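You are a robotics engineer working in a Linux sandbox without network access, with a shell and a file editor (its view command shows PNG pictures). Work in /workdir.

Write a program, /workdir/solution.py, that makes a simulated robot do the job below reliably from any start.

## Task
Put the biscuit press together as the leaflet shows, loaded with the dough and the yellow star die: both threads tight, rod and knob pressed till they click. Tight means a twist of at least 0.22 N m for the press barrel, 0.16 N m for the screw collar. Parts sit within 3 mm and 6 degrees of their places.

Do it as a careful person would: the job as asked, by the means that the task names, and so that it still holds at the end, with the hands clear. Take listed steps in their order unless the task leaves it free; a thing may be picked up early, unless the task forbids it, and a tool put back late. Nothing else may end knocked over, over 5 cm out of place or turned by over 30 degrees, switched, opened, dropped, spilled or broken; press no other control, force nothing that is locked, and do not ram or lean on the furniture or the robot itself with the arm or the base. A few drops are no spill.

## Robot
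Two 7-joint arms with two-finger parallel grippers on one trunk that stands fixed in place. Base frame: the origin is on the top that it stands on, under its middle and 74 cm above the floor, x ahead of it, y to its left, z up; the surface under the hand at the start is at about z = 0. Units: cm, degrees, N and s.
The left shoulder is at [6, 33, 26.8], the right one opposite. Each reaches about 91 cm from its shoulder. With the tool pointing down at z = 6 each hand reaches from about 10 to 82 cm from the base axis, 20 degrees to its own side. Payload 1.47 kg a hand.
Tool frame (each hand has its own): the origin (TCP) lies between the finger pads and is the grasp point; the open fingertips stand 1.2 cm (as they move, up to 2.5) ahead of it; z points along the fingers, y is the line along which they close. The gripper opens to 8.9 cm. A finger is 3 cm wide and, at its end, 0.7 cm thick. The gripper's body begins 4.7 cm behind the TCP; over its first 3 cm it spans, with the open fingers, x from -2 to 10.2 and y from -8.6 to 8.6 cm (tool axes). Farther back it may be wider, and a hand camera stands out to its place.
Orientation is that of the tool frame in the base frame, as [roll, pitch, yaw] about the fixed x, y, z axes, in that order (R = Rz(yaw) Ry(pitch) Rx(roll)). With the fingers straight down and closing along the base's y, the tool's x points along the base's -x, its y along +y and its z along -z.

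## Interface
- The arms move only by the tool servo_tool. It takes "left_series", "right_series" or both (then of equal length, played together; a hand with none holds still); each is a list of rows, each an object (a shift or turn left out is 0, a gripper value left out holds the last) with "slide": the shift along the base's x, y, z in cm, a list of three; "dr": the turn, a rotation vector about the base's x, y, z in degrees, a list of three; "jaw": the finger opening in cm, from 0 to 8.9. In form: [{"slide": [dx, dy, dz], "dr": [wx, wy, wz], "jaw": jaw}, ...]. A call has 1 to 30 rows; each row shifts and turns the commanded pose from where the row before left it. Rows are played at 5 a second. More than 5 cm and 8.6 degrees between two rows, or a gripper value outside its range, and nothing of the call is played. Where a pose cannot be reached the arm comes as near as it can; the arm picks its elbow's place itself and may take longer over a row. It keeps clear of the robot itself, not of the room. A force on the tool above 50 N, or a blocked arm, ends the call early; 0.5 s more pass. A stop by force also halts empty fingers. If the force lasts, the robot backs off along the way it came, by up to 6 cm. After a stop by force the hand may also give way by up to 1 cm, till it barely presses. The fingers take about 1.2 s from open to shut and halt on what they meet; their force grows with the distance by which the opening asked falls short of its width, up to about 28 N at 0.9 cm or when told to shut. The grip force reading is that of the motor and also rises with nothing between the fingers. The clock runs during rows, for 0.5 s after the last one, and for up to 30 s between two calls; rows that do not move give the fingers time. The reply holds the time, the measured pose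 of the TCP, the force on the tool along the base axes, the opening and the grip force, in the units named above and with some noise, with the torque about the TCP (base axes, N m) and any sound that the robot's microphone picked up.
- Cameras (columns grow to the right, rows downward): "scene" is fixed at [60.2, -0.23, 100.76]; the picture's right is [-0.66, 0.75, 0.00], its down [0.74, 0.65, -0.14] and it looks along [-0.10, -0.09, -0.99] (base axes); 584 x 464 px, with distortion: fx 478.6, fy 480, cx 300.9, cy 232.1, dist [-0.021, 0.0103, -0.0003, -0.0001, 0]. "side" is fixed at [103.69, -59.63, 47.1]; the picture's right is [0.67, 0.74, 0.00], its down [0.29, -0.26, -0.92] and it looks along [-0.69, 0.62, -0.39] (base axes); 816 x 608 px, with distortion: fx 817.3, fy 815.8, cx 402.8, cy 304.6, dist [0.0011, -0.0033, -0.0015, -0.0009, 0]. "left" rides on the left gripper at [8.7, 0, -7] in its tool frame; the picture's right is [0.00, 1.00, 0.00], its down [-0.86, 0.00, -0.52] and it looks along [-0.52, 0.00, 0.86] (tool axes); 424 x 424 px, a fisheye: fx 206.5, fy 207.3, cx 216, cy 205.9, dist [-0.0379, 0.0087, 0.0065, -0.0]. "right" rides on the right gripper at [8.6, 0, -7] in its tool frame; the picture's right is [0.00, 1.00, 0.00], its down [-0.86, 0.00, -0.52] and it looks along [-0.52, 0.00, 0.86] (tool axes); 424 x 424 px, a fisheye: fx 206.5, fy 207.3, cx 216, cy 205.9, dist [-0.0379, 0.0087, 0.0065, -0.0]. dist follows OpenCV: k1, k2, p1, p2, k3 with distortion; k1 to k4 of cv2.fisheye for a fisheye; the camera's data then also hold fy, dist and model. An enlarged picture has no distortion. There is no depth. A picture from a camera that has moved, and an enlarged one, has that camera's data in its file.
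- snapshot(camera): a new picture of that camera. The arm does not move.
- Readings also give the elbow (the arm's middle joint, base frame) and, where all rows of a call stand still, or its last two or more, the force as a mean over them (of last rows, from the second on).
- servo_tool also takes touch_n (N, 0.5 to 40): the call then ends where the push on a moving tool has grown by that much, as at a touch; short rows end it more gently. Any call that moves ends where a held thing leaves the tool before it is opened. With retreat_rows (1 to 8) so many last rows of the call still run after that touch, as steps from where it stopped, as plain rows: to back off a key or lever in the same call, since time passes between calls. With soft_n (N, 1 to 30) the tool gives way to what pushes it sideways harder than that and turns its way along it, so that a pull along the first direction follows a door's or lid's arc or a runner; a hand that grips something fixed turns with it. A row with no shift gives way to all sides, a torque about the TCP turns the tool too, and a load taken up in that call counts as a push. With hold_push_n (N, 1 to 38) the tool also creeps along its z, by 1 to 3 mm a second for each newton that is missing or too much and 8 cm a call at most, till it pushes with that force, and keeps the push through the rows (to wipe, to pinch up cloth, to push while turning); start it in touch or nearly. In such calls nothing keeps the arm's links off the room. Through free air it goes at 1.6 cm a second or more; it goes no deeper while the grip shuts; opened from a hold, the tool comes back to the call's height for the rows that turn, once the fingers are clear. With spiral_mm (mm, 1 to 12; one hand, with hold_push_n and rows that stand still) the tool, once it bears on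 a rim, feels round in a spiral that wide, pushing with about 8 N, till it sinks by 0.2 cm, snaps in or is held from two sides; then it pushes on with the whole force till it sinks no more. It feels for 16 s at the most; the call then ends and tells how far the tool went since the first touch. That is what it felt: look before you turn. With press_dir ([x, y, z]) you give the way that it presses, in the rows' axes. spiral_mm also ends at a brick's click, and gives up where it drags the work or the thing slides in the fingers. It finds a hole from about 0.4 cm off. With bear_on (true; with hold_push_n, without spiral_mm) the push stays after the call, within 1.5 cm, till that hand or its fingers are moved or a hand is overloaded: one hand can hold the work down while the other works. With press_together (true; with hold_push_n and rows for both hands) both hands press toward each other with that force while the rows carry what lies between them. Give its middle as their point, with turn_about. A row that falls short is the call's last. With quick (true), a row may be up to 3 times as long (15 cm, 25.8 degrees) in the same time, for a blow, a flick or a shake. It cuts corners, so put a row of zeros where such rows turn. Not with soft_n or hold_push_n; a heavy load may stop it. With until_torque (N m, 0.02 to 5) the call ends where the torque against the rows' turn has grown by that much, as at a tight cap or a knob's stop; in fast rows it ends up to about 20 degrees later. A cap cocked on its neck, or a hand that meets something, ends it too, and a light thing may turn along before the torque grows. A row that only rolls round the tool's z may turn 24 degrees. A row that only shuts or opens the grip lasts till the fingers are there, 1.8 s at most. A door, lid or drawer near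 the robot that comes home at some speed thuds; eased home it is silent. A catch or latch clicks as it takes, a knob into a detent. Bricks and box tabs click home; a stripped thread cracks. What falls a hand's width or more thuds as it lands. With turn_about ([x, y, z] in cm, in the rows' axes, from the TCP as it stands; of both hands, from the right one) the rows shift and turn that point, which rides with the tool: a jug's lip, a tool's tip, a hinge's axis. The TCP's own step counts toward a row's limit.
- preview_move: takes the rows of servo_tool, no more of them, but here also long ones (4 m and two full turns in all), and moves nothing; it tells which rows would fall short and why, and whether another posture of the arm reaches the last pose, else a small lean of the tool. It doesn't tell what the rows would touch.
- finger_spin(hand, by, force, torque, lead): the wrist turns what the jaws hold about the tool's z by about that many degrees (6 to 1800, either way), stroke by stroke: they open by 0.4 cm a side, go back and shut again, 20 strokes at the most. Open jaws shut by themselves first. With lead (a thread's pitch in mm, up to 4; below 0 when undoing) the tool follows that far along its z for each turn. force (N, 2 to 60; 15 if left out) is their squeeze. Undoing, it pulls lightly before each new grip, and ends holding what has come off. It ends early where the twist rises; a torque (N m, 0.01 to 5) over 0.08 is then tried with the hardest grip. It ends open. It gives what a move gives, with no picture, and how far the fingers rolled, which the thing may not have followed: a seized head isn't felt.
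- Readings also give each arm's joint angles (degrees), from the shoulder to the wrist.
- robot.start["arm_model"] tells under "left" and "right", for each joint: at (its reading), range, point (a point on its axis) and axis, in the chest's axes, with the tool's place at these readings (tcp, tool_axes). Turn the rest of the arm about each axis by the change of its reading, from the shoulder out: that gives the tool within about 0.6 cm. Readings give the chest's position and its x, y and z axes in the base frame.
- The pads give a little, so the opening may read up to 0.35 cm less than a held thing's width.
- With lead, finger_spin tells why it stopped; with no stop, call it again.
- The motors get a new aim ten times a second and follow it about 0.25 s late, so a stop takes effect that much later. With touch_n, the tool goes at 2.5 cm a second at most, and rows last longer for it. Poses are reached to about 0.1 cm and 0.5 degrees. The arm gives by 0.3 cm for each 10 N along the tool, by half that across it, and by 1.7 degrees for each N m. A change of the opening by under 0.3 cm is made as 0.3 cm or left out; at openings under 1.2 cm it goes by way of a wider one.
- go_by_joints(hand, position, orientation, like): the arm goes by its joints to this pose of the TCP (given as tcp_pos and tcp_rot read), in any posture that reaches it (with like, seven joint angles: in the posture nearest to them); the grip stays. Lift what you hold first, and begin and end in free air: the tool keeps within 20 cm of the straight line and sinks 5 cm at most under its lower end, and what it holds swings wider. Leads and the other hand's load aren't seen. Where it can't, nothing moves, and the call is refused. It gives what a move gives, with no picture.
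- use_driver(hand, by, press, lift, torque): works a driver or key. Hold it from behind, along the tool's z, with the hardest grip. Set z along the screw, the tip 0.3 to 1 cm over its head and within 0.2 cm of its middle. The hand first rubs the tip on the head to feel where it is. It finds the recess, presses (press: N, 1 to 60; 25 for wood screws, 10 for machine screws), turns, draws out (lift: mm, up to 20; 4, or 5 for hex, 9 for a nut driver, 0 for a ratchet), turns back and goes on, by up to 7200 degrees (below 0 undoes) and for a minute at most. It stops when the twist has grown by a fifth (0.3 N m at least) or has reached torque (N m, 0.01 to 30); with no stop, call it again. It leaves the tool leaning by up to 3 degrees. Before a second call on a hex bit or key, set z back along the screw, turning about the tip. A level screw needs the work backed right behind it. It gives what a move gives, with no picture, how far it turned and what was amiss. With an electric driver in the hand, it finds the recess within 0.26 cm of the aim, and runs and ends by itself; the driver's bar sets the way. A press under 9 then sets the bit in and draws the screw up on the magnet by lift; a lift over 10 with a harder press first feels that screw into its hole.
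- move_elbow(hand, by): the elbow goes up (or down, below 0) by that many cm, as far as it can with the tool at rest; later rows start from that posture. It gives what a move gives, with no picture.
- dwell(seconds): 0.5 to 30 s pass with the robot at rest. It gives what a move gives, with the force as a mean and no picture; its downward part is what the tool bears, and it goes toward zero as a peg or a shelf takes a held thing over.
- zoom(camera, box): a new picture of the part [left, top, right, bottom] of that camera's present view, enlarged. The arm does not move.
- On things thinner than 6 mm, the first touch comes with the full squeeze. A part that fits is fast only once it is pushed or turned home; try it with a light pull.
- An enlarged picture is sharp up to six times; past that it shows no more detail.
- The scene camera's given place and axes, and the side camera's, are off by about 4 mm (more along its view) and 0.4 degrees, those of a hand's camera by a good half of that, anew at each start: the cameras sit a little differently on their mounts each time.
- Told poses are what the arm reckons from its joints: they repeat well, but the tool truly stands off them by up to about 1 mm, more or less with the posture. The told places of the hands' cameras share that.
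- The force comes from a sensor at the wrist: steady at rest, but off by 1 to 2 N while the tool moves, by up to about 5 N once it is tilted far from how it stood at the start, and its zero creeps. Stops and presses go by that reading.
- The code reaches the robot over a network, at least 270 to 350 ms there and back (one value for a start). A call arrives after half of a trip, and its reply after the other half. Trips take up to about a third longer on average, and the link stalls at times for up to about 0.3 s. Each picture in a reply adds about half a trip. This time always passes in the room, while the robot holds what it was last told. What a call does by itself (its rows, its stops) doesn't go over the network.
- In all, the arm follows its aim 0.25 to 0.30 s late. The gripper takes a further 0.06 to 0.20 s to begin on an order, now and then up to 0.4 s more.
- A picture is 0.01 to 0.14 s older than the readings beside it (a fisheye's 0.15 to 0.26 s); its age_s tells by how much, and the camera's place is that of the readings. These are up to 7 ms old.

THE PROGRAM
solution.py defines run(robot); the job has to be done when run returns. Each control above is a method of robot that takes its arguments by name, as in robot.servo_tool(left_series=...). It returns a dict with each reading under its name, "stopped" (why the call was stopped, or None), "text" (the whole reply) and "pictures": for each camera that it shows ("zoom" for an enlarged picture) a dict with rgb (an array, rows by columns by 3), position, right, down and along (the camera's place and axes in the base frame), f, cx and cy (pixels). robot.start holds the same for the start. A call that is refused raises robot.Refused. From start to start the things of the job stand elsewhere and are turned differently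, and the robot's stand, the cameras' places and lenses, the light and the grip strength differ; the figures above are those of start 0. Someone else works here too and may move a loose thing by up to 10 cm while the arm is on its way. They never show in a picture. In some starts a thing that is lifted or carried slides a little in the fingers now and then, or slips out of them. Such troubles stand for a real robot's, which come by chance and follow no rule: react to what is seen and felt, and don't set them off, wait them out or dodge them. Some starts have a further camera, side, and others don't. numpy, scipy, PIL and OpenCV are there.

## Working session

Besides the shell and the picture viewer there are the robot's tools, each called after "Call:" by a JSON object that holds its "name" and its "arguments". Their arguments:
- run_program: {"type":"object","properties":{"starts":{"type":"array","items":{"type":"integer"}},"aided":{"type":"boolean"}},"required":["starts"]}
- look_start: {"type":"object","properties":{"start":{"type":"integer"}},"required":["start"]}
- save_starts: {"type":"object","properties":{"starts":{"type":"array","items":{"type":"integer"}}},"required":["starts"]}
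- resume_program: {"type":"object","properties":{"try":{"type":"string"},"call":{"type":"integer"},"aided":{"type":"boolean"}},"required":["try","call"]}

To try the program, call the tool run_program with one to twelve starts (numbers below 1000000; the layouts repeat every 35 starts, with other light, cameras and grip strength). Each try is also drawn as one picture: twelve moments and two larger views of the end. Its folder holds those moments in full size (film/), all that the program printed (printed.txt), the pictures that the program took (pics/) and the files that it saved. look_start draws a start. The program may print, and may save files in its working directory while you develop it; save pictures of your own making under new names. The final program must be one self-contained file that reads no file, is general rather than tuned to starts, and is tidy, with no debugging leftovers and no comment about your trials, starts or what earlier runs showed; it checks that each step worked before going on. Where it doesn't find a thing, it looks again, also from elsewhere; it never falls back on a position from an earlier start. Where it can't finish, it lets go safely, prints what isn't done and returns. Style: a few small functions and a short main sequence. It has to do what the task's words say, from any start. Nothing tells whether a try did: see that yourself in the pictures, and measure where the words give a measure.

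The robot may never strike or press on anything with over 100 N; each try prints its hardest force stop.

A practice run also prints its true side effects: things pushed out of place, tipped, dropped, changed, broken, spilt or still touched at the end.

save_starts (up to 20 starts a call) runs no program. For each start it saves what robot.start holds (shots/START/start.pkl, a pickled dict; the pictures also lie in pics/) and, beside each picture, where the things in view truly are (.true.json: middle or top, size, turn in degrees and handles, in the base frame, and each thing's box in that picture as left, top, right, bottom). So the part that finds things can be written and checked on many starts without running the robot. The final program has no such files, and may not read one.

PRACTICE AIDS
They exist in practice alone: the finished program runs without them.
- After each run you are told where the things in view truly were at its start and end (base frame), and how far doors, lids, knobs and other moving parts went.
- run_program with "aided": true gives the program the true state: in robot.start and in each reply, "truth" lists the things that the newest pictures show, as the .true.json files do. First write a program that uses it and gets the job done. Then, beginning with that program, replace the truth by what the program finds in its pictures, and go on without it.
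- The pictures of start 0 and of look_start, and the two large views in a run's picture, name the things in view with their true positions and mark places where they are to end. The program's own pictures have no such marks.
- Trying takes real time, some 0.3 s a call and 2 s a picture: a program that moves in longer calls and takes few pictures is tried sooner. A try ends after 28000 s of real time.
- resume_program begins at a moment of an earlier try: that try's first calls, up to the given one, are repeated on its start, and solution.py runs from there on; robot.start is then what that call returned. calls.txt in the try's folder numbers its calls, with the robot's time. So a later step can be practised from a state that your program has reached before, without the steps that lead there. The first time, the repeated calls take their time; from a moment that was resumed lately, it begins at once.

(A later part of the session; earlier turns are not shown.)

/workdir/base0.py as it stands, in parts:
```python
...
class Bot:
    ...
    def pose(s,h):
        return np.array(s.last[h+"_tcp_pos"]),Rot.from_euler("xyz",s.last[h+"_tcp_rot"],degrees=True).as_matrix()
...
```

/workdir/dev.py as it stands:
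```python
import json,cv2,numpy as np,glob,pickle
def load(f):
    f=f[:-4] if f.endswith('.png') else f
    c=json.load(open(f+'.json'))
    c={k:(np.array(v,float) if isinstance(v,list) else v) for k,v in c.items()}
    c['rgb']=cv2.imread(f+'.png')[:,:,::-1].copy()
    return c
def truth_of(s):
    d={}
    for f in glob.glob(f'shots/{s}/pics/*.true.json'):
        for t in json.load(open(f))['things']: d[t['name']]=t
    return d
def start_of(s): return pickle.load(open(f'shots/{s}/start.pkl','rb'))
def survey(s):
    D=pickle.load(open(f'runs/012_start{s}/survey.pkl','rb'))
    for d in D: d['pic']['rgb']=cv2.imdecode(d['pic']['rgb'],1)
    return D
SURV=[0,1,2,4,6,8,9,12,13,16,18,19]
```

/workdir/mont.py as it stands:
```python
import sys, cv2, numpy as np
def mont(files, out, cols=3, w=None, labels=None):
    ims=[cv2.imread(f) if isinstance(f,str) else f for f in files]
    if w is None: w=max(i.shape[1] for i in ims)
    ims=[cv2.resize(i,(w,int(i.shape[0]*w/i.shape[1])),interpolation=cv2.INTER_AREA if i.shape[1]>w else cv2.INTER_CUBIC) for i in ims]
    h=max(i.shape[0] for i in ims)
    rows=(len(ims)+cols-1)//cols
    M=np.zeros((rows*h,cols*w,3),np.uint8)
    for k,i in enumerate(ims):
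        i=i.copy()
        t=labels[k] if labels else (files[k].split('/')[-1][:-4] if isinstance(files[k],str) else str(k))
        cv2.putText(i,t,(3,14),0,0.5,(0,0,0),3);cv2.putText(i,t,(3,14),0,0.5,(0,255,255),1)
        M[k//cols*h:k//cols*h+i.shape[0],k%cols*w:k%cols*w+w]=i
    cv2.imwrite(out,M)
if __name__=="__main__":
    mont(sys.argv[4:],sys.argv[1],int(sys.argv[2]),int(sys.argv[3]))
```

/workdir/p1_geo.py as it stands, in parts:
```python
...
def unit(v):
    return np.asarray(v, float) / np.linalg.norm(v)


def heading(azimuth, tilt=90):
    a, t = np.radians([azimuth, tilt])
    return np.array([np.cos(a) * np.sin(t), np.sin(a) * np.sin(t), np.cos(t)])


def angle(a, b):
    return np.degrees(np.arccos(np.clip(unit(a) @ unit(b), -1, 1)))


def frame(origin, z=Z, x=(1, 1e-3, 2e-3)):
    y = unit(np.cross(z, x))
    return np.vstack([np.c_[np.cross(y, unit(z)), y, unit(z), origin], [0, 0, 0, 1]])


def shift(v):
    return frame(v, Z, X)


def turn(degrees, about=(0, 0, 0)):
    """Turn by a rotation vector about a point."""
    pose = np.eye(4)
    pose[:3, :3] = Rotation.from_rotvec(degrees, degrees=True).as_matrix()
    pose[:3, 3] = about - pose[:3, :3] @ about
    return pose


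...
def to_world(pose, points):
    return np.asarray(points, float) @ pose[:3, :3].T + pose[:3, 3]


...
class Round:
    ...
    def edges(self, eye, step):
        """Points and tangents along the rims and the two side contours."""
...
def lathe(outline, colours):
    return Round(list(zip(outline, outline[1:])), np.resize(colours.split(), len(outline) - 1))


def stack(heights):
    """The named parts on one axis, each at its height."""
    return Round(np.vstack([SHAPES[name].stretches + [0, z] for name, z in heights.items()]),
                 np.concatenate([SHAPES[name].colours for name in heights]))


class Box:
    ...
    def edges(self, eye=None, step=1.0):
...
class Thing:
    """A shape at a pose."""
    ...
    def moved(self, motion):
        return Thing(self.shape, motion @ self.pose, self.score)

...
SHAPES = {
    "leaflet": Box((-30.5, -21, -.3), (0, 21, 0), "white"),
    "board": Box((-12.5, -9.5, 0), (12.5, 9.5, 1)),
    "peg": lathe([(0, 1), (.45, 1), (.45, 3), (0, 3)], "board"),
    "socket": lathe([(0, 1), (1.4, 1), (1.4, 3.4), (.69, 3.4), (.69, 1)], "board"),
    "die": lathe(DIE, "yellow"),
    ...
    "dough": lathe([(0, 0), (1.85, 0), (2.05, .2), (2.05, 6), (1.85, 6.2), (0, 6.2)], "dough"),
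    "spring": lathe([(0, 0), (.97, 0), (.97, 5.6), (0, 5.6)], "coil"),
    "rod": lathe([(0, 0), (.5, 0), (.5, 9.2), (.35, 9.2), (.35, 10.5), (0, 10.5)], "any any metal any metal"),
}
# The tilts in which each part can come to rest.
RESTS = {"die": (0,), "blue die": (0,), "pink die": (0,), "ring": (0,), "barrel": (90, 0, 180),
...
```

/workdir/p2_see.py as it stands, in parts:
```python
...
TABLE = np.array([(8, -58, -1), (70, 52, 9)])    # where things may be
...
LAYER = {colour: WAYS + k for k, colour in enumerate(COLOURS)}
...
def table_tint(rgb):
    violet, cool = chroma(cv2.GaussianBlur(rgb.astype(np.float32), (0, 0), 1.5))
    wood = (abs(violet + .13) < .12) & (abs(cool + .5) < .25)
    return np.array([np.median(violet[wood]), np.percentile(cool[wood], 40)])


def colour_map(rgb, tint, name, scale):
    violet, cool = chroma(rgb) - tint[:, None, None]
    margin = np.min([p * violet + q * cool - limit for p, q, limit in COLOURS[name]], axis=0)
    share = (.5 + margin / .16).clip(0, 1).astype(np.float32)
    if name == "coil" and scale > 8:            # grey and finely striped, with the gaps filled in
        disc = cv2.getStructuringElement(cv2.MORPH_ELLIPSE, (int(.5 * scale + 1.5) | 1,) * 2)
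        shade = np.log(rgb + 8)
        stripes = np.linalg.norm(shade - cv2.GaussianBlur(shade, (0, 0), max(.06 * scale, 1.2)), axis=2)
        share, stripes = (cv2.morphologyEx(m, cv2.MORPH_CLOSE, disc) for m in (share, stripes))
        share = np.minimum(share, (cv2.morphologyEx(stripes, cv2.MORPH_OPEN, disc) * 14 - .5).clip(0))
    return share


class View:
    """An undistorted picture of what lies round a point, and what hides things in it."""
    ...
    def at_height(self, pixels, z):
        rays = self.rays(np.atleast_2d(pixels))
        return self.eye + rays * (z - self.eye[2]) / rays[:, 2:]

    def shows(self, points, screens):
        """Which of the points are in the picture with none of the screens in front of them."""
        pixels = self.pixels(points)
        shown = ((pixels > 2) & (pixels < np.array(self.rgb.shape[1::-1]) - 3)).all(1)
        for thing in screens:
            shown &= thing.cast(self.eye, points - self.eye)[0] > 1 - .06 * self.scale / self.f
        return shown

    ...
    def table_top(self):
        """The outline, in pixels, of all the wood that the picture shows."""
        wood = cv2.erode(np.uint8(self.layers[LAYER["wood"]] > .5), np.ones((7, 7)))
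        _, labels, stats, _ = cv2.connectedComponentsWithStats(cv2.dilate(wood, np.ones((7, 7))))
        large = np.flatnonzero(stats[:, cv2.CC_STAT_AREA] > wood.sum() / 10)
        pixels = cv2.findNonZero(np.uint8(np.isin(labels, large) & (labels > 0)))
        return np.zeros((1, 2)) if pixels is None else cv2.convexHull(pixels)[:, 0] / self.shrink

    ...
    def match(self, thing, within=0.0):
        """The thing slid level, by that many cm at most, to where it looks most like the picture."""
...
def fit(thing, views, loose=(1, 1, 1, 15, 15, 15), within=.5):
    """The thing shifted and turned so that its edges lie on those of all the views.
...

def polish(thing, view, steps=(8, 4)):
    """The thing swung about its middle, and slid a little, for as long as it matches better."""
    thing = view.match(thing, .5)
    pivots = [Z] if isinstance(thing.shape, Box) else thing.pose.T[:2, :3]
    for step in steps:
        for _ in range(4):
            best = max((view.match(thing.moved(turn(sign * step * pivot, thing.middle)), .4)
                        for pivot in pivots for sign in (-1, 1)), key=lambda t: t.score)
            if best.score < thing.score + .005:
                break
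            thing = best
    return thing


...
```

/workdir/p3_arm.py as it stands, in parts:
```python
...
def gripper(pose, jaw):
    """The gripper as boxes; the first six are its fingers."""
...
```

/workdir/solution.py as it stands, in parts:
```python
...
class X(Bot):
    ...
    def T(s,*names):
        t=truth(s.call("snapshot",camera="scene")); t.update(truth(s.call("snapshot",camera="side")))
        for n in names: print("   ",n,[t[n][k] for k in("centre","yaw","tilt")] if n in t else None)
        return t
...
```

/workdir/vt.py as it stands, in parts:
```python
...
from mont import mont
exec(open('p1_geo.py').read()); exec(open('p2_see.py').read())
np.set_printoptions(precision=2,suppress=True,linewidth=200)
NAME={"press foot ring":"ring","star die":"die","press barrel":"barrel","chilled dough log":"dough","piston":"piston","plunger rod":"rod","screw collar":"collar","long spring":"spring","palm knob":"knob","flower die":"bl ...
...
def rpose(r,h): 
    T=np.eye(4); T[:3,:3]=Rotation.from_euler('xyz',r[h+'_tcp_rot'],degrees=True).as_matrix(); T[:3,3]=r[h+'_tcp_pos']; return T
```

```bash
cd /workdir && python3 - <<'E'
s=open('p1_geo.py').read()
s=s.replace('''    "socket": lathe([(0, 1), (1.4, 1), (1.4, 3.4), (.69, 3.4), (.69, 1)], "board"),''','''    "socket": lathe([(0, 0), (1.4, 0), (1.4, 2.4), (.69, 2.4), (.69, 0)], "board"),''')
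s=s.replace('''    "peg": lathe([(0, 1), (.45, 1), (.45, 3), (0, 3)], "board"),''','''    "peg": lathe([(0, 0), (.45, 0), (.45, 2), (0, 2)], "board"),''')
s=s.replace('''lathe([(0, 0), (.97, 0), (.97, 5.6), (0, 5.6)], "coil")''','''lathe([(0, 0), (.85, 0), (.85, 5.6), (0, 5.6)], "coil")''')
i=s.index('# The tilts in which')
s=s[:i]+'''STANDING_ROD = stack({"socket": 0, "rod": 0})
# The tilts in which a part can come to rest, the likeliest first; all others only stand upright.
RESTS = {"barrel": (90, 0, 180), "collar": (0, 180, 90), "knob": (0, 180, 60, 90), "piston": (0, 110),
         "dough": (0, 90), "spring": (0, 90), "rod": (0, 90)}
'''
open('p1_geo.py','w').write(s)
s=open('p2_see.py').read()
s=s.replace("(int(.5 * scale + 1.5) | 1,) * 2)","(int(.7 * scale + 1.5) | 1,) * 2)")
s=s.replace('''        share = np.minimum(share, (cv2.morphologyEx(stripes, cv2.MORPH_OPEN, disc) * 14 - .5).clip(0))''','''        share = np.minimum(share, (cv2.morphologyEx(stripes, cv2.MORPH_OPEN, disc) * 14 - .5).clip(0))''')
i=s.index('def polish(')
s=s[:i]+'''def polish(thing, view, pivots, steps=(8, 4)):
    """The thing swung about its middle, and slid a little, for as long as it matches better."""
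    thing = view.match(thing, .5)
    for step in steps:
        for _ in range(4):
            best = max((view.match(thing.moved(turn(sign * step * pivot, thing.middle)), .4)
                        for pivot in pivots for sign in (-1, 1)), key=score)
            if best.score < thing.score + .005:
                break
            thing = best
    return thing


def score(thing):
    return thing.score


def outline(thing, step=.7):
    return to_world(thing.pose, thing.shape.edges(9 * X, step)[0])


def rest_poses(name, shape, tilt):
    """The thing at that tilt, turned every way, at the height where it is likely to rest."""
    if name == "leaflet":
        return [Thing(shape, turn(a * Z) @ turn(60.5 * Y)) for a in range(-9, 10, 3)]
    if name == "board":
        return [Thing(shape, turn(a * Z)) for a in range(-28, 29, 4)]
    if name == "rod" and tilt == 0:
        return [Thing(STANDING_ROD, shift(Z))]
    floor = 2 if "die" in name else .5 * (name != "press")
    things = [Thing(shape, frame(0 * Z, heading(a, tilt))) for a in range(0, 360, 15 if tilt % 180 else 360)]
    return [thing.moved(shift(Z * (floor - outline(thing)[:, 2].min()))) for thing in things]


def blobs(view, shape, count=6):
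    """The points where the shape's colour gathers most on the table."""
    share = view.layers[LAYER[shape.colour]]
    pixels = (np.mgrid[:share.shape[0], :share.shape[1]][::-1].reshape(2, -1).T + .5) / view.shrink - .5
    places = view.at_height(pixels, 2.0)
    top = cv2.fillConvexPoly(np.zeros(share.shape), np.int32(view.table_top() * view.shrink), 1).ravel()
    within = top * ((places > TABLE[0]) & (places < TABLE[1])).all(1)
    within[within > 0] = view.shows(places[within > 0], view.screens if isinstance(shape, Round) else ())
    size = getattr(shape, "radius", shape.reach / 1.5) * view.scale * view.shrink
    share = cv2.GaussianBlur(share * within.reshape(share.shape), (0, 0), .6 * size)
    peaks = np.flatnonzero((share == cv2.dilate(share, np.ones((int(size) + 2,) * 2))) & (share > .1))
    return places[peaks[np.argsort(-share.flat[peaks])[:count]]]


def search(poses, view, point, within):
    """The best match among the poses, each with its colour about where the point is seen."""
    pixel, marks = view.pixels(point), [to_world(thing.pose, thing.shape.mark) for thing in poses]
    return max((view.match(thing.moved(shift(view.at_height(pixel, mark[2])[0] - mark)), within)
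                for thing, mark in zip(poses, marks)), key=score)


def recognise(name, shape, views, point, within=2.5):
    """The thing with its colour near that point, resting or leaning in the way that fits the views best."""
    view, fits = views[-1], []
    found = [search(rest_poses(name, shape, tilt), view, point, within) for tilt in RESTS.get(name, (0,))]
    for rank, thing in enumerate(found):
        if thing.score > max(map(score, found)) - .25:
            fits.append((fit(polish(thing, view, [Z]), views, (1, 1, .7, .01, .01, 10)), .03 * rank))
            if name not in ("knob", "spring", "rod"):
                leaning = polish(thing, view, thing.pose.T[:2, :3])
                fits.append((fit(leaning, views, (1, 1, .7, 10, 10, 10)), .03 * rank + .03))
    return max(fits, key=lambda found: found[0].score - found[1])[0]


def find_flat(name, view):
    """Fits of the leaflet or a board, one for each patch of its colour, the best first."""
    shape, found = SHAPES[name], []
    for point in blobs(view, shape, 3):
        best = max((search(rest_poses(name, shape, 0), view, point + np.r_[step, 0] * shape.reach / 3,
                           1 + shape.reach / 4) for step in product((-1, 0, 1), repeat=2)), key=score)
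        found.append(fit(polish(best, view, [Z], (1,)), [view], (2, 2, .01, .01, .01, 3)))
    return sorted(found, key=score, reverse=True)
'''
open('p2_see.py','w').write(s)
E
cat > /tmp/c.py <<'E'
exec(open('vt.py').read())
import sys
from multiprocessing import Pool
def job(s):
    D=survey(s); st=start_of(s); out=[]; ims=[]
    C=[d for d in D if d['kind']=='close']; S=[d for d in D if d['kind']=='scenezoom']
    for k in range(0,len(C),2):
        d=C[k]
        n=NAME[d['name']]; t=d['truth'][d['name']]; c=np.array(t['centre'])
        h='left' if k>=8 else 'right'
        tint=table_tint(st['pictures'][h]['rgb'])
        vs=[View(x['pic'],tint,c,gripper(rpose(x['last'],h),8.9)) for x in C[k:k+2]]
        sv=View(S[k//2]['pic'],table_tint(D[0]['pic']['rgb']),c)
        sh=SHAPES[n]; ax=heading(t['yaw']-90,t.get('tilt',0))
        P=(c+ax*(sh.mark-sh.middle)[2] if n=='barrel' else c+Z*(sh.mark-sh.middle)[2]*ax[2])+[.6,-.5,0]
        t0=time.time()
        z=recognise(n,sh,[sv],P); a=recognise(n,sh,vs[:1],P); b=recognise(n,sh,vs,P)
        out.append(f"{s:2d} {n:7s} sc {z.score:.2f} {a.score:.2f} {b.score:.2f} tilt {angle(z.axis,Z):4.0f} {angle(a.axis,Z):4.0f} {angle(b.axis,Z):4.0f}/{t.get('tilt',0):4.0f} "+(f"az {(np.degrees(np.arctan2(b.axis[1],b.axis[0]))-t['yaw']+180)%180-90:3.0f}" if abs(ax[2])<.3 else '      ')+f" d {np.round(z.middle-c,1)} {np.round(a.middle-c,1)} {np.round(b.middle-c,1)} {time.time()-t0:.1f}")
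    return out,ims
with Pool(2) as p: R=p.map(job,SURV)
for l in sorted(sum([r[0] for r in R],[]),key=lambda l:l[3:10]): print(l)
E
time OMP_NUM_THREADS=1 python3 - < /tmp/c.py
```

```text
 0 barrel  sc 0.87 0.85 0.84 tilt   98   99   99/  98 az  16 d [-0.2 -0.1 -0.1] [-0.2  0.  -0.2] [-0.  -0.1  0. ] 0.8
 1 barrel  sc 0.49 0.48 0.39 tilt  180   90   90/  90 az  -1 d [0.3 3.2 2.3] [ 0.   2.  -0.1] [-0.1  3.2 -0.8] 1.0
 2 barrel  sc 0.83 0.77 0.79 tilt   90   90   90/  90 az  -2 d [ 0.6  0.1 -0.6] [-0.6 -0.1 -0.4] [-0.1 -0.2  0.3] 0.5
 4 barrel  sc 0.87 0.84 0.71 tilt   90   90   90/  90 az -47 d [ 7.1  3.2 -0.6] [-0.4  0.2 -0.3] [-0.  -0.   0.4] 0.7
 6 barrel  sc 0.42 0.43 0.36 tilt  106   90   90/  90 az   0 d [-0.4  2.4 -0.5] [-0.8  2.7 -0.6] [-0.4  1.7  0.1] 1.2
 8 barrel  sc 0.44 0.46 0.37 tilt  108   90  120/  90 az   9 d [ 0.3  2.3 -0.4] [ 0.5  1.8 -0.4] [ 1.5  2.4 -1. ] 1.1
 9 barrel  sc 0.46 0.49 0.40 tilt  165   90   97/  90 az -36 d [1.9 2.9 2.4] [-1.3  2.8 -0.4] [ 0.3  2.2 -0.8] 1.1
12 barrel  sc 0.84 0.81 0.82 tilt   87   90   90/  86 az   8 d [ 0.8 -0.1  0. ] [-0.  -0.2 -0.2] [-0.  -0.2 -0.3] 0.6
13 barrel  sc 0.42 0.37 0.35 tilt  109   90   90/  90 az   2 d [ 2.6 -0.8 -0.5] [ 3.1 -1.6 -0.7] [ 2.7 -1.8 -0.1] 1.1
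16 barrel  sc 0.84 0.73 0.80 tilt   90   90   90/  90 az   4 d [ 1.3 -0.2 -0.5] [-0.1  0.5 -0.2] [0.  0.1 0.5] 0.5
18 barrel  sc 0.85 0.87 0.83 tilt   90   90   90/  90 az   2 d [-0.2  0.6 -0.5] [-0.3 -0.1 -0.4] [-0.1 -0.1 -0.2] 0.5
19 barrel  sc 0.87 0.85 0.75 tilt   90   90   90/  90 az  22 d [ 0.1  0.1 -0.5] [-0.3  0.1 -0.4] [-0.  -0.1  0.1] 0.6
 0 collar  sc 0.93 0.92 0.81 tilt    0    0    0/   0        d [-0.1  0.2 -0.4] [ 0.2 -0.1 -0.1] [ 0.   0.1 -0.7] 0.9
 1 collar  sc 0.92 0.93 0.91 tilt    0    0    0/   0        d [-0.5  0.  -0.5] [ 0.1  0.  -0.1] [ 0.   0.1 -0.2] 0.8
 2 collar  sc 0.92 0.92 0.81 tilt    0    0    0/   0        d [ 0.4  0.1 -0.6] [-0.2  0.3 -0.4] [-0.   0.1  0.3] 0.8
 4 collar  sc 0.91 0.93 0.90 tilt    0    0    0/   0        d [-1.1  0.1 -0.4] [-0.1 -0.2 -0. ] [-0.  -0.2 -0. ] 0.8
 6 collar  sc 0.93 0.91 0.86 tilt    0    0    0/   0        d [ 0.3 -0.  -0.5] [-0.1  0.1 -0.5] [-0.  -0.  -0.2] 0.9
 8 collar  sc 0.93 0.88 0.87 tilt   18   19   20/  18        d [-1.1  0.3 -0.3] [0.1 0.2 0.2] [-0.   0.2  0.3] 1.1
 9 collar  sc 0.92 0.91 0.87 tilt    0    0    0/   0        d [ 0.3 -0.1 -0.4] [-0.   0.2 -0.3] [0.  0.1 0.1] 0.7
12 collar  sc 0.92 0.92 0.88 tilt    0    0    0/   0        d [ 0.5 -0.1 -0.5] [ 0.   0.1 -0. ] [0.1 0.  0.1] 0.7
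13 collar  sc 0.92 0.92 0.90 tilt    0    0    0/   0        d [-0.2  0.7 -0.5] [0.2 0.2 0.1] [0.1 0.2 0.3] 0.8
16 collar  sc 0.92 0.92 0.87 tilt    0    0    0/   0        d [ 1.6 -0.1 -0.6] [ 0.1  0.4 -0.1] [0.1 0.2 0.4] 0.7
18 collar  sc 0.92 0.93 0.87 tilt    0    0    0/   0        d [ 0.1  0.6 -0.5] [ 0.2 -0.1 -0.2] [ 0.1 -0.1 -0.4] 0.7
19 collar  sc 0.93 0.91 0.88 tilt   19   18   18/  19        d [-0.1  0.1 -0.4] [-0.2 -0.5  0.2] [-0.  -0.4  0.1] 1.1
 0 die     sc 0.91 0.90 0.90 tilt    0    0    0/   0        d [-0.1 -0.2 -0.1] [-0.1  0.1 -0.3] [ 0.  -0.1  0.1] 0.2
 1 die     sc 0.89 0.89 0.91 tilt    0    0    0/   0        d [-0.5 -0.1 -0.2] [-0.2  0.1  0.1] [-0.1 -0.1  0.4] 0.2
 2 die     sc 0.90 0.91 0.90 tilt    0    0    0/   0        d [ 0.6  0.2 -0.2] [-0.3 -0.2  0.1] [-0.1 -0.2  0.4] 0.2
 4 die     sc 0.91 0.90 0.89 tilt    0    0    0/   0        d [-0.8 -0.  -0.1] [-0.4  0.1 -0.3] [-0.1 -0.1  0.4] 0.2
 6 die     sc 0.90 0.90 0.90 tilt    0    0    0/   0        d [ 0.2 -0.2 -0.1] [-0.   0.1 -0.2] [0.  0.  0.1] 0.2
 8 die     sc 0.89 0.88 0.90 tilt    0    0    0/   0        d [-0.8  0.1 -0.2] [-0.3  0.1 -0.1] [-0.  -0.1  0.4] 0.2
 9 die     sc 0.89 0.91 0.90 tilt    0    0    0/   0        d [ 0.2 -0.3 -0.1] [-0.1  0.2 -0.3] [-0.   0.1  0.1] 0.2
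12 die     sc 0.90 0.88 0.88 tilt    0    0    0/   0        d [ 0.6 -0.1 -0.2] [ 0.  -0.1 -0.2] [ 0.1 -0.1 -0.3] 0.2
13 die     sc 0.90 0.90 0.90 tilt    0    0    0/   0        d [ 0.   0.5 -0.2] [-0.3 -0.1  0.1] [ 0.  -0.2  0.4] 0.2
16 die     sc 0.90 0.89 0.90 tilt    0    0    0/   0        d [ 1.4 -0.2 -0.2] [-0.   0.3  0. ] [0.1 0.1 0.5] 0.2
18 die     sc 0.92 0.90 0.90 tilt    0    0    0/   0        d [-0.   0.5 -0.1] [-0.3 -0.1 -0.4] [-0.  -0.2 -0.1] 0.2
19 die     sc 0.91 0.91 0.90 tilt    0    0    0/   0        d [ 0.1  0.1 -0.2] [-0.3  0.  -0.4] [-0.  -0.1  0.2] 0.2
 0 dough   sc 0.92 0.82 0.80 tilt    0    0    0/   0        d [-0.3 -0.3 -0.4] [-0.2  0.1 -0.3] [ 0.  -0.1  0.2] 0.5
 1 dough   sc 0.88 0.86 0.83 tilt    0    0    0/   0        d [-0.6 -0.1 -0.6] [-0.3  0.   0.1] [-0.1 -0.1  0.5] 0.5
 2 dough   sc 0.85 0.89 0.86 tilt    0    0    0/   0        d [ 0.5  0.2 -0.6] [-0.3 -0.1  0.1] [-0.  -0.2  0.5] 0.5
 4 dough   sc 0.87 0.89 0.82 tilt   90   90   90/  90 az  -0 d [-0.7  0.1  0.4] [-0.3  0.1 -0.1] [-0.1 -0.1  0.4] 0.6
 6 dough   sc 0.87 0.79 0.82 tilt    0    0    0/   0        d [-0.  -0.3 -0.5] [-0.1  0.2 -0.2] [0.  0.1 0.2] 0.4
 8 dough   sc 0.87 0.87 0.87 tilt    0    0    0/   0        d [-1.1  0.  -0.5] [-0.3  0.  -0.1] [-0.1 -0.1  0.3] 0.4
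 9 dough   sc 0.87 0.87 0.87 tilt   90   90   90/  90 az   0 d [ 0.3 -0.1  0.5] [-0.1  0.2 -0.1] [-0.1  0.1  0. ] 0.5
12 dough   sc 0.82 0.81 0.81 tilt    0    0    0/   0        d [ 0.5 -0.1 -0.6] [ 0.  -0.  -0.2] [ 0.1 -0.  -0.2] 0.4
13 dough   sc 0.86 0.81 0.81 tilt    0    0    0/   0        d [ 0.1  0.4 -0.5] [-0.2 -0.1  0.1] [ 0.1 -0.2  0.5] 0.4
16 dough   sc 0.85 0.87 0.83 tilt    0    0    0/   0        d [ 1.3 -0.2 -0.6] [-0.1  0.2  0. ] [-0.   0.1  0.6] 0.6
18 dough   sc 0.75 0.78 0.74 tilt    0    0    0/   0        d [-0.1  0.5 -0.6] [-0.3 -0.1 -0.4] [-0.  -0.2 -0. ] 0.6
19 dough   sc 0.88 0.82 0.78 tilt    0    0    0/   0        d [ 0.1  0.1 -0.6] [-0.3  0.1 -0.5] [ 0.  -0.1  0.2] 0.4
 0 knob    sc 0.82 0.82 0.78 tilt    0    0    0/   0        d [0.  0.1 0.5] [ 0.3 -0.2  0.2] [-0.   0.1 -0.6] 0.8
 1 knob    sc 0.82 0.83 0.83 tilt    0    0    0/   0        d [-0.5 -0.3  0.4] [ 0.2 -0.1  0.2] [ 0.   0.  -0.1] 0.9
 2 knob    sc 0.84 0.84 0.82 tilt    0    0    0/   0        d [ 0.4  0.2 -0.5] [-0.1  0.3 -0.3] [-0.   0.1  0.5] 0.8
 4 knob    sc 0.84 0.83 0.85 tilt    0    0    0/   0        d [-1.2  0.3 -0.4] [-0.1 -0.2  0.1] [-0.  -0.2  0.2] 0.8
 6 knob    sc 0.92 0.91 0.89 tilt  180  180  180/ 180        d [ 0.5 -0.   0.3] [-0.   0.1 -0.4] [-0.   0.  -0.2] 0.8
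 8 knob    sc 0.83 0.82 0.81 tilt    0    0    0/   0        d [-1.  -0.   0.4] [0.3 0.  0.7] [0.1 0.2 0.3] 0.8
 9 knob    sc 0.82 0.83 0.84 tilt    0    0    0/   0        d [ 0.4 -0.2  0.5] [0.  0.1 0.1] [-0.   0.1  0.2] 0.8
12 knob    sc 0.83 0.84 0.85 tilt    0    0    0/   0        d [ 0.3  0.  -0.5] [-0.1  0.2  0. ] [-0.   0.1  0.3] 0.8
13 knob    sc 0.83 0.82 0.83 tilt    0    0    0/   0        d [-0.5  0.6  0.4] [0.3 0.1 0.4] [0.1 0.1 0.4] 0.8
16 knob    sc 0.83 0.83 0.83 tilt    0    0    0/   0        d [ 1.5 -0.  -0.5] [ 0.   0.4 -0. ] [0.  0.2 0.6] 0.9
18 knob    sc 0.93 0.89 0.90 tilt  180    0  180/ 180        d [0.4 0.5 0.3] [ 0.3 -0.2 -0.9] [ 0.  -0.  -0.5] 0.8
19 knob    sc 0.84 0.83 0.78 tilt    0    0    0/   0        d [-0.1 -0.1  0.3] [-0.1 -0.5  0.4] [ 0.  -0.5  0.2] 0.9
 0 piston  sc 0.94 0.89 0.85 tilt    0    0    0/   0        d [-0.   0.1 -0.3] [ 0.2 -0.1 -0.2] [-0.   0.1 -0.8] 0.6
 1 piston  sc 0.92 0.92 0.92 tilt   17   21   21/  21        d [-0.4 -0.  -0.1] [ 0.2  0.  -0. ] [ 0.   0.1 -0.1] 0.8
 2 piston  sc 0.90 0.91 0.89 tilt   20   20   20/  20        d [ 0.6  0.1 -0.2] [-0.1  0.3 -0.3] [-0.   0.1  0.3] 0.7
 4 piston  sc 0.92 0.88 0.88 tilt    0    0    0/   0        d [-1.   0.2 -0.4] [-0.1 -0.1 -0. ] [ 0.  -0.2  0. ] 0.7
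 6 piston  sc 0.89 0.91 0.89 tilt    0    0    0/   0        d [ 0.2  0.  -0.5] [-0.1  0.1 -0.4] [-0.  -0.  -0.1] 0.7
 8 piston  sc 0.90 0.88 0.87 tilt    0    0    0/   0        d [-1.1  0.3 -0.4] [0.3 0.1 0.4] [0.  0.2 0.2] 0.7
 9 piston  sc 0.93 0.89 0.88 tilt    0    0    0/   0        d [ 0.3 -0.2 -0.4] [-0.   0.2 -0.2] [0.  0.1 0.2] 0.7
12 piston  sc 0.92 0.86 0.81 tilt   22  125  142/  23        d [ 0.5 -0.  -0.2] [-0.7  0.9 -0.9] [-0.5 -0.1 -1.3] 0.8
13 piston  sc 0.90 0.90 0.89 tilt    0    0    0/   0        d [-0.2  0.8 -0.5] [0.2 0.2 0.2] [0.  0.1 0.3] 0.7
16 piston  sc 0.93 0.91 0.70 tilt   25   26    0/  26        d [ 1.5 -0.3 -0.2] [ 0.   0.3 -0. ] [-0.4  0.2  0.6] 0.7
18 piston  sc 0.86 0.93 0.89 tilt  133   22   22/  22        d [-0.   1.2 -0.1] [ 0.2 -0.1 -0. ] [-0.   0.  -0.4] 0.7
19 piston  sc 0.87 0.91 0.82 tilt  136   23   29/  23        d [-0.6  0.4 -0.3] [-0.2 -0.5  0.2] [-0.  -0.5  0.2] 0.8
 0 ring    sc 0.95 0.94 0.92 tilt    0    0    0/   0        d [-0.   0.   0.5] [-0.1  0.1 -0. ] [ 0.  -0.   0.2] 0.3
 1 ring    sc 0.94 0.94 0.93 tilt    0    0    0/   0        d [-0.4 -0.1  0.4] [-0.1  0.   0.3] [-0.1 -0.   0.5] 0.3
 2 ring    sc 0.91 0.93 0.93 tilt    0    0    0/   0        d [0.8 0.2 0.3] [-0.2 -0.2  0.4] [-0.1 -0.3  0.5] 0.3
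 4 ring    sc 0.93 0.94 0.89 tilt    0    0    0/   0        d [-0.7  0.2  0.5] [-0.3  0.1 -0. ] [-0.  -0.   0.4] 0.3
 6 ring    sc 0.93 0.94 0.92 tilt    0    0    0/   0        d [0.4 0.  0.4] [0.  0.1 0.1] [0.  0.  0.3] 0.3
 8 ring    sc 0.93 0.93 0.90 tilt    0    0    0/   0        d [-0.8  0.   0.4] [-0.3  0.   0.2] [-0.  -0.1  0.5] 0.3
 9 ring    sc 0.92 0.93 0.92 tilt    0    0    0/   0        d [ 0.4 -0.2  0.5] [-0.   0.1 -0. ] [-0.   0.1  0.1] 0.3
12 ring    sc 0.93 0.93 0.92 tilt    0    0    0/   0        d [ 0.6 -0.1  0.4] [ 0.  -0.2  0. ] [-0.  -0.1 -0.3] 0.3
13 ring    sc 0.95 0.94 0.93 tilt    0    0    0/   0        d [-0.3  0.6  0.4] [-0.2 -0.1  0.4] [-0.  -0.1  0.5] 0.3
16 ring    sc 0.92 0.93 0.91 tilt    0    0    0/   0        d [ 1.8 -0.3  0.4] [0.1 0.2 0.3] [0.1 0.1 0.6] 0.3
18 ring    sc 0.91 0.91 0.90 tilt    0    0    0/   0        d [0.3 0.7 0.4] [-0.2 -0.1 -0.2] [ 0.  -0.2  0.1] 0.3
19 ring    sc 0.96 0.94 0.89 tilt    0    0    0/   0        d [-0.   0.1  0.3] [-0.3 -0.  -0.2] [-0.1 -0.1  0.2] 0.3
 0 rod     sc 0.71 0.74 0.76 tilt    0    0    0/   0        d [-0.1  0.2 -0. ] [ 0.3 -0.1  0.1] [ 0.   0.1 -0.7] 0.3
 1 rod     sc 0.73 0.76 0.74 tilt    0    0    0/   0        d [-0.5 -0.1 -0. ] [ 0.1  0.1 -0.1] [ 0.   0.1 -0.2] 0.4
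 2 rod     sc 0.68 0.76 0.72 tilt    0    0    0/   0        d [ 0.6  0.1 -0.2] [-0.1  0.3 -0.4] [-0.   0.2  0.3] 0.4
 4 rod     sc 0.70 0.74 0.73 tilt    0    0    0/   0        d [-1.1  0.2  0.1] [-0.1 -0.1 -0.1] [-0.  -0.1  0. ] 0.4
 6 rod     sc 0.70 0.76 0.74 tilt    0    0    0/   0        d [ 0.4  0.  -0.1] [-0.   0.  -0.4] [-0.  -0.  -0.3] 0.4
 8 rod     sc 0.76 0.82 0.80 tilt    0    0    0/   0        d [-1.1  0.1 -0.1] [0.3 0.1 0.4] [0.  0.2 0.1] 0.4
 9 rod     sc 0.72 0.77 0.74 tilt    0    0    0/   0        d [ 0.2 -0.1 -0.1] [-0.   0.1 -0.2] [-0.  0. -0.] 0.4
12 rod     sc 0.77 0.84 0.79 tilt    0    0    0/   0        d [ 0.5 -0.2 -0.1] [-0.   0.1 -0.1] [0.  0.1 0.1] 0.3
13 rod     sc 0.75 0.73 0.73 tilt    0    0    0/   0        d [-0.4  0.6 -0.2] [0.2 0.2 0.1] [0.  0.3 0.5] 0.3
16 rod     sc 0.69 0.79 0.76 tilt    0    0    0/   0        d [ 1.8 -0.2 -0.1] [ 0.1  0.4 -0. ] [0.1 0.3 0.4] 0.3
18 rod     sc 0.75 0.82 0.80 tilt    0    0    0/   0        d [ 0.2  0.6 -0.1] [ 0.3 -0.1 -0.1] [ 0.1  0.  -0.6] 0.3
19 rod     sc 0.78 0.73 0.66 tilt    0    0    0/   0        d [-0.1 -0.  -0.2] [-0.2 -0.5  0. ] [ 0.  -0.6  0.4] 0.4
 0 spring  sc 0.78 0.76 0.75 tilt   90   90   90/  90 az   5 d [-0.4  0.2 -0.3] [-0.1 -0.2 -0.5] [-0.1  0.  -0.5] 0.3
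 1 spring  sc 0.70 0.77 0.78 tilt   90   90   90/  90 az  -0 d [-0.8  0.  -0.1] [-0.3  0.1 -0.5] [-0.1 -0.  -0.5] 0.2
 2 spring  sc 0.89 0.89 0.88 tilt    0    0    0/   0        d [ 0.3  0.3 -0.7] [-0.3  0.3 -0.3] [-0.1  0.1  0.2] 0.2
 4 spring  sc 0.69 0.76 0.70 tilt   90   90   90/  90 az   6 d [-0.9  0.2 -0.1] [-0.  -0.1 -0.1] [-0.1 -0.1 -0.1] 0.2
 6 spring  sc 0.85 0.88 0.89 tilt    0    0    0/   0        d [ 0.2 -0.  -0.3] [-0.1  0.  -0.3] [-0.  -0.  -0.1] 0.2
 8 spring  sc 0.90 0.91 0.86 tilt    0    0    0/   0        d [-1.1  0.  -0.1] [0.3 0.  0.5] [0.  0.2 0.2] 0.2
 9 spring  sc 0.90 0.89 0.89 tilt    0    0    0/   0        d [ 0.1 -0.1 -0.5] [-0.1  0.1 -0.3] [-0.   0.   0.1] 0.3
12 spring  sc 0.90 0.87 0.86 tilt    0    0    0/   0        d [ 0.3  0.1 -0.5] [-0.   0.2 -0. ] [0.  0.1 0.1] 0.2
13 spring  sc 0.91 0.88 0.87 tilt    0    0    0/   0        d [-0.4  0.4  0.2] [0.2 0.1 0.2] [0.1 0.1 0.3] 0.2
16 spring  sc 0.88 0.91 0.89 tilt    0    0    0/   0        d [ 1.6 -0.2 -0.2] [0.1 0.3 0.1] [0.1 0.2 0.3] 0.2
18 spring  sc 0.84 0.87 0.87 tilt    0    0    0/   0        d [ 0.1  0.5 -0.6] [ 0.2 -0.2 -0.1] [ 0.  -0.1 -0.4] 0.2
19 spring  sc 0.73 0.72 0.74 tilt   90   90   90/  90 az  -0 d [ 0.1 -0.1  0. ] [-0.1 -0.4  0.1] [ 0.  -0.4  0. ] 0.2
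real	0m35.690s
user	1m10.057s
sys	0m0.226s
```

```bash
cd /workdir && python3 - <<'E'
s=open('p1_geo.py').read()
i=s.index('RESTS = ')
s=s[:i]+'''RESTS = {"barrel": (90, 0, 180), "collar": (0, 18, 180, 90), "knob": (0, 180, 60, 90), "piston": (0, 22, 110),
         "dough": (0, 90), "spring": (0, 90), "rod": (0, 90), "die": (0, 15)}
'''
open('p1_geo.py','w').write(s)
s=open('p2_see.py').read()
i=s.index('def recognise('); j=s.index('def find_flat')
s=s[:i]+'''def recognise(name, shape, views, point, within=2.5):
    """The thing with its colour near that point, resting in the way that fits the views best."""
    view, tilts, fits = views[-1], RESTS.get(name, (0,)), []
    found = [search(rest_poses(name, shape, tilt), view, point, within) for tilt in tilts]
    for rank, (thing, tilt) in enumerate(zip(found, tilts)):
        if thing.score >= max(map(score, found)) - .25:
            sway = 8 if tilt % 180 else .01
            if tilt % 180:
                thing = polish(thing, view, [Z, unit(np.cross(Z, thing.axis))])
            fits.append((fit(thing, views, (1, 1, .7, sway, sway, sway)), .03 * rank + .03 * (rank > 1)))
    return max(fits, key=lambda found: found[0].score - found[1])[0]


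'''+s[j:]
open('p2_see.py','w').write(s)
E
sed -i "s/P=(c+ax.*/P=c+[.6,-.5,0]+Z*(sh.mark-sh.middle)[2]*ax[2]\n        if n=='barrel': P=min(blobs(sv,sh,3),key=lambda p:abs(np.linalg.norm((p-c)[:2])-4.3))/" /tmp/c.py
sed -i 's/^for l in sorted(\(.*\)): print(l)/for l in sorted(\1):\n    if l[3:7] in ("barr","pist","knob","coll","die ","spri"): print(l[:75])/' /tmp/c.py
time OMP_NUM_THREADS=1 python3 - < /tmp/c.py
```

```text
 0 barrel  sc 0.75 0.85 0.83 tilt   83   99   99/  98 az  16 d [ 3.8  7.7 -
 1 barrel  sc 0.84 0.82 0.80 tilt   90   96   86/  90 az  -1 d [-0.5 -0.1 -
 2 barrel  sc 0.84 0.77 0.80 tilt   88   92   89/  90 az  -2 d [ 0.6  0.1 -
 4 barrel  sc 0.88 0.69 0.71 tilt   90   90   90/  90 az -47 d [ 7.2  3.2 -
 6 barrel  sc 0.84 0.82 0.79 tilt   89   90   90/  90 az   0 d [ 0.1 -0.2 -
 8 barrel  sc 0.85 0.83 0.80 tilt   89   92   90/  90 az   9 d [-1.  -0.  -
 9 barrel  sc 0.88 0.82 0.81 tilt   89   92   90/  90 az -38 d [ 0.1 -0.4 -
12 barrel  sc 0.84 0.83 0.82 tilt   87   89   86/  86 az   7 d [ 0.8 -0.1  
13 barrel  sc 0.85 0.85 0.81 tilt   91   90   88/  90 az   1 d [ 0.2  0.4 -
16 barrel  sc 0.84 0.74 0.81 tilt   91   93   91/  90 az   4 d [ 1.3 -0.2 -
18 barrel  sc 0.85 0.88 0.78 tilt   91   91   96/  90 az   0 d [-0.2  0.6 -
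19 barrel  sc 0.87 0.87 0.73 tilt   92   91   91/  90 az  22 d [ 0.2  0.1 -
 0 collar  sc 0.93 0.92 0.81 tilt    0    0    0/   0        d [-0.1  0.2 -
 1 collar  sc 0.92 0.93 0.91 tilt    0    0    0/   0        d [-0.5  0.  -
 2 collar  sc 0.92 0.92 0.81 tilt    0    0    0/   0        d [ 0.4  0.1 -
 4 collar  sc 0.91 0.93 0.90 tilt    0    0    0/   0        d [-1.1  0.1 -
 6 collar  sc 0.92 0.91 0.86 tilt    0    0    0/   0        d [ 0.3 -0.  -
 8 collar  sc 0.93 0.92 0.87 tilt   18   18   20/  18        d [-1.   0.   
 9 collar  sc 0.92 0.92 0.86 tilt    0    0    0/   0        d [ 0.3 -0.1 -
12 collar  sc 0.92 0.92 0.88 tilt    0    0    0/   0        d [ 0.5 -0.1 -
13 collar  sc 0.92 0.92 0.90 tilt    0    0    0/   0        d [-0.2  0.7 -
16 collar  sc 0.92 0.92 0.87 tilt    0    0    0/   0        d [ 1.6 -0.1 -
18 collar  sc 0.92 0.93 0.87 tilt    0    0    0/   0        d [ 0.1  0.6 -
19 collar  sc 0.92 0.91 0.86 tilt   18   19   18/  19        d [ 0.  -0.   
 0 die     sc 0.91 0.90 0.90 tilt    0    0    0/   0        d [-0.1 -0.2 -
 1 die     sc 0.89 0.89 0.91 tilt    0    0    0/   0        d [-0.5 -0.1 -
 2 die     sc 0.90 0.91 0.90 tilt    0    0    0/   0        d [ 0.6  0.2 -
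 4 die     sc 0.91 0.90 0.89 tilt    0    0    0/   0        d [-0.8 -0.  -
 6 die     sc 0.90 0.90 0.90 tilt    0    0    0/   0        d [ 0.2 -0.2 -
 8 die     sc 0.89 0.88 0.90 tilt    0    0    0/   0        d [-0.8  0.1 -
 9 die     sc 0.89 0.91 0.90 tilt    0    0    0/   0        d [ 0.2 -0.3 -
12 die     sc 0.90 0.88 0.88 tilt    0    0    0/   0        d [ 0.6 -0.1 -
13 die     sc 0.90 0.90 0.90 tilt    0    0    0/   0        d [ 0.   0.5 -
16 die     sc 0.90 0.89 0.91 tilt    0    0    0/   0        d [ 1.4 -0.2 -
18 die     sc 0.92 0.90 0.90 tilt    0    0    0/   0        d [-0.   0.5 -
19 die     sc 0.91 0.91 0.90 tilt    0    0    0/   0        d [ 0.1  0.1 -
 0 knob    sc 0.82 0.82 0.78 tilt    0    0    0/   0        d [0.  0.1 0.5
 1 knob    sc 0.82 0.83 0.83 tilt    0    0    0/   0        d [-0.5 -0.3  
 2 knob    sc 0.84 0.85 0.82 tilt    0    0    0/   0        d [ 0.4  0.2 -
 4 knob    sc 0.84 0.83 0.85 tilt    0    0    0/   0        d [-1.2  0.2 -
 6 knob    sc 0.91 0.91 0.89 tilt  180  180  180/ 180        d [ 0.5 -0.   
 8 knob    sc 0.83 0.82 0.81 tilt    0    0    0/   0        d [-1.  -0.   
 9 knob    sc 0.82 0.83 0.84 tilt    0    0    0/   0        d [ 0.4 -0.2  
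12 knob    sc 0.83 0.84 0.85 tilt    0    0    0/   0        d [ 0.3  0.  -
13 knob    sc 0.83 0.82 0.83 tilt    0    0    0/   0        d [-0.5  0.6  
16 knob    sc 0.83 0.83 0.83 tilt    0    0    0/   0        d [ 1.5 -0.  -
18 knob    sc 0.93 0.89 0.90 tilt  180    0  180/ 180        d [0.4 0.5 0.3
19 knob    sc 0.84 0.83 0.79 tilt    0    0    0/   0        d [-0.1 -0.1  
 0 piston  sc 0.94 0.89 0.85 tilt    0    0    0/   0        d [-0.   0.1 -
 1 piston  sc 0.94 0.92 0.92 tilt   21   21   21/  21        d [-0.4 -0.2  
 2 piston  sc 0.90 0.92 0.88 tilt   20   20   20/  20        d [0.9 0.1 0.3
 4 piston  sc 0.92 0.88 0.88 tilt    0    0    0/   0        d [-1.   0.2 -
 6 piston  sc 0.89 0.91 0.89 tilt    0    0    0/   0        d [ 0.2  0.  -
 8 piston  sc 0.89 0.89 0.88 tilt    0    0    0/   0        d [-1.1  0.3 -
 9 piston  sc 0.93 0.89 0.88 tilt    0    0    0/   0        d [ 0.3 -0.2 -
12 piston  sc 0.93 0.94 0.93 tilt   22   22   22/  23        d [ 0.5 -0.1  
13 piston  sc 0.90 0.90 0.89 tilt    0    0    0/   0        d [-0.2  0.8 -
16 piston  sc 0.92 0.92 0.77 tilt   25   26   20/  26        d [ 1.6 -0.4  
18 piston  sc 0.88 0.93 0.89 tilt   23   22   22/  22        d [0.3 0.6 0.5
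19 piston  sc 0.92 0.91 0.89 tilt   23   23   23/  23        d [-0.2  0.   
 0 spring  sc 0.79 0.77 0.75 tilt   79   90   89/  90 az   6 d [-0.2 -0.1  
 1 spring  sc 0.73 0.73 0.78 tilt  104   90   89/  90 az  -0 d [-0.5 -0.1  
 2 spring  sc 0.89 0.89 0.88 tilt    0    0    0/   0        d [ 0.3  0.3 -
 4 spring  sc 0.69 0.73 0.71 tilt   90   82   91/  90 az   6 d [-0.9  0.2 -
 6 spring  sc 0.85 0.88 0.89 tilt    0    0    0/   0        d [ 0.2 -0.  -
 8 spring  sc 0.90 0.91 0.86 tilt    0    0    0/   0        d [-1.1  0.  -
 9 spring  sc 0.90 0.89 0.89 tilt    0    0    0/   0        d [ 0.1 -0.1 -
12 spring  sc 0.90 0.87 0.86 tilt    0    0    0/   0        d [ 0.3  0.1 -
13 spring  sc 0.91 0.88 0.87 tilt    0    0    0/   0        d [-0.4  0.4  
16 spring  sc 0.88 0.91 0.90 tilt    0    0    0/   0        d [ 1.6 -0.2 -
18 spring  sc 0.86 0.87 0.87 tilt    0    0    0/   0        d [ 0.1  0.5 -
19 spring  sc 0.73 0.74 0.74 tilt   91   84   83/  90 az  -2 d [ 0.1 -0.1  
real	0m36.220s
user	1m11.110s
sys	0m0.219s
```

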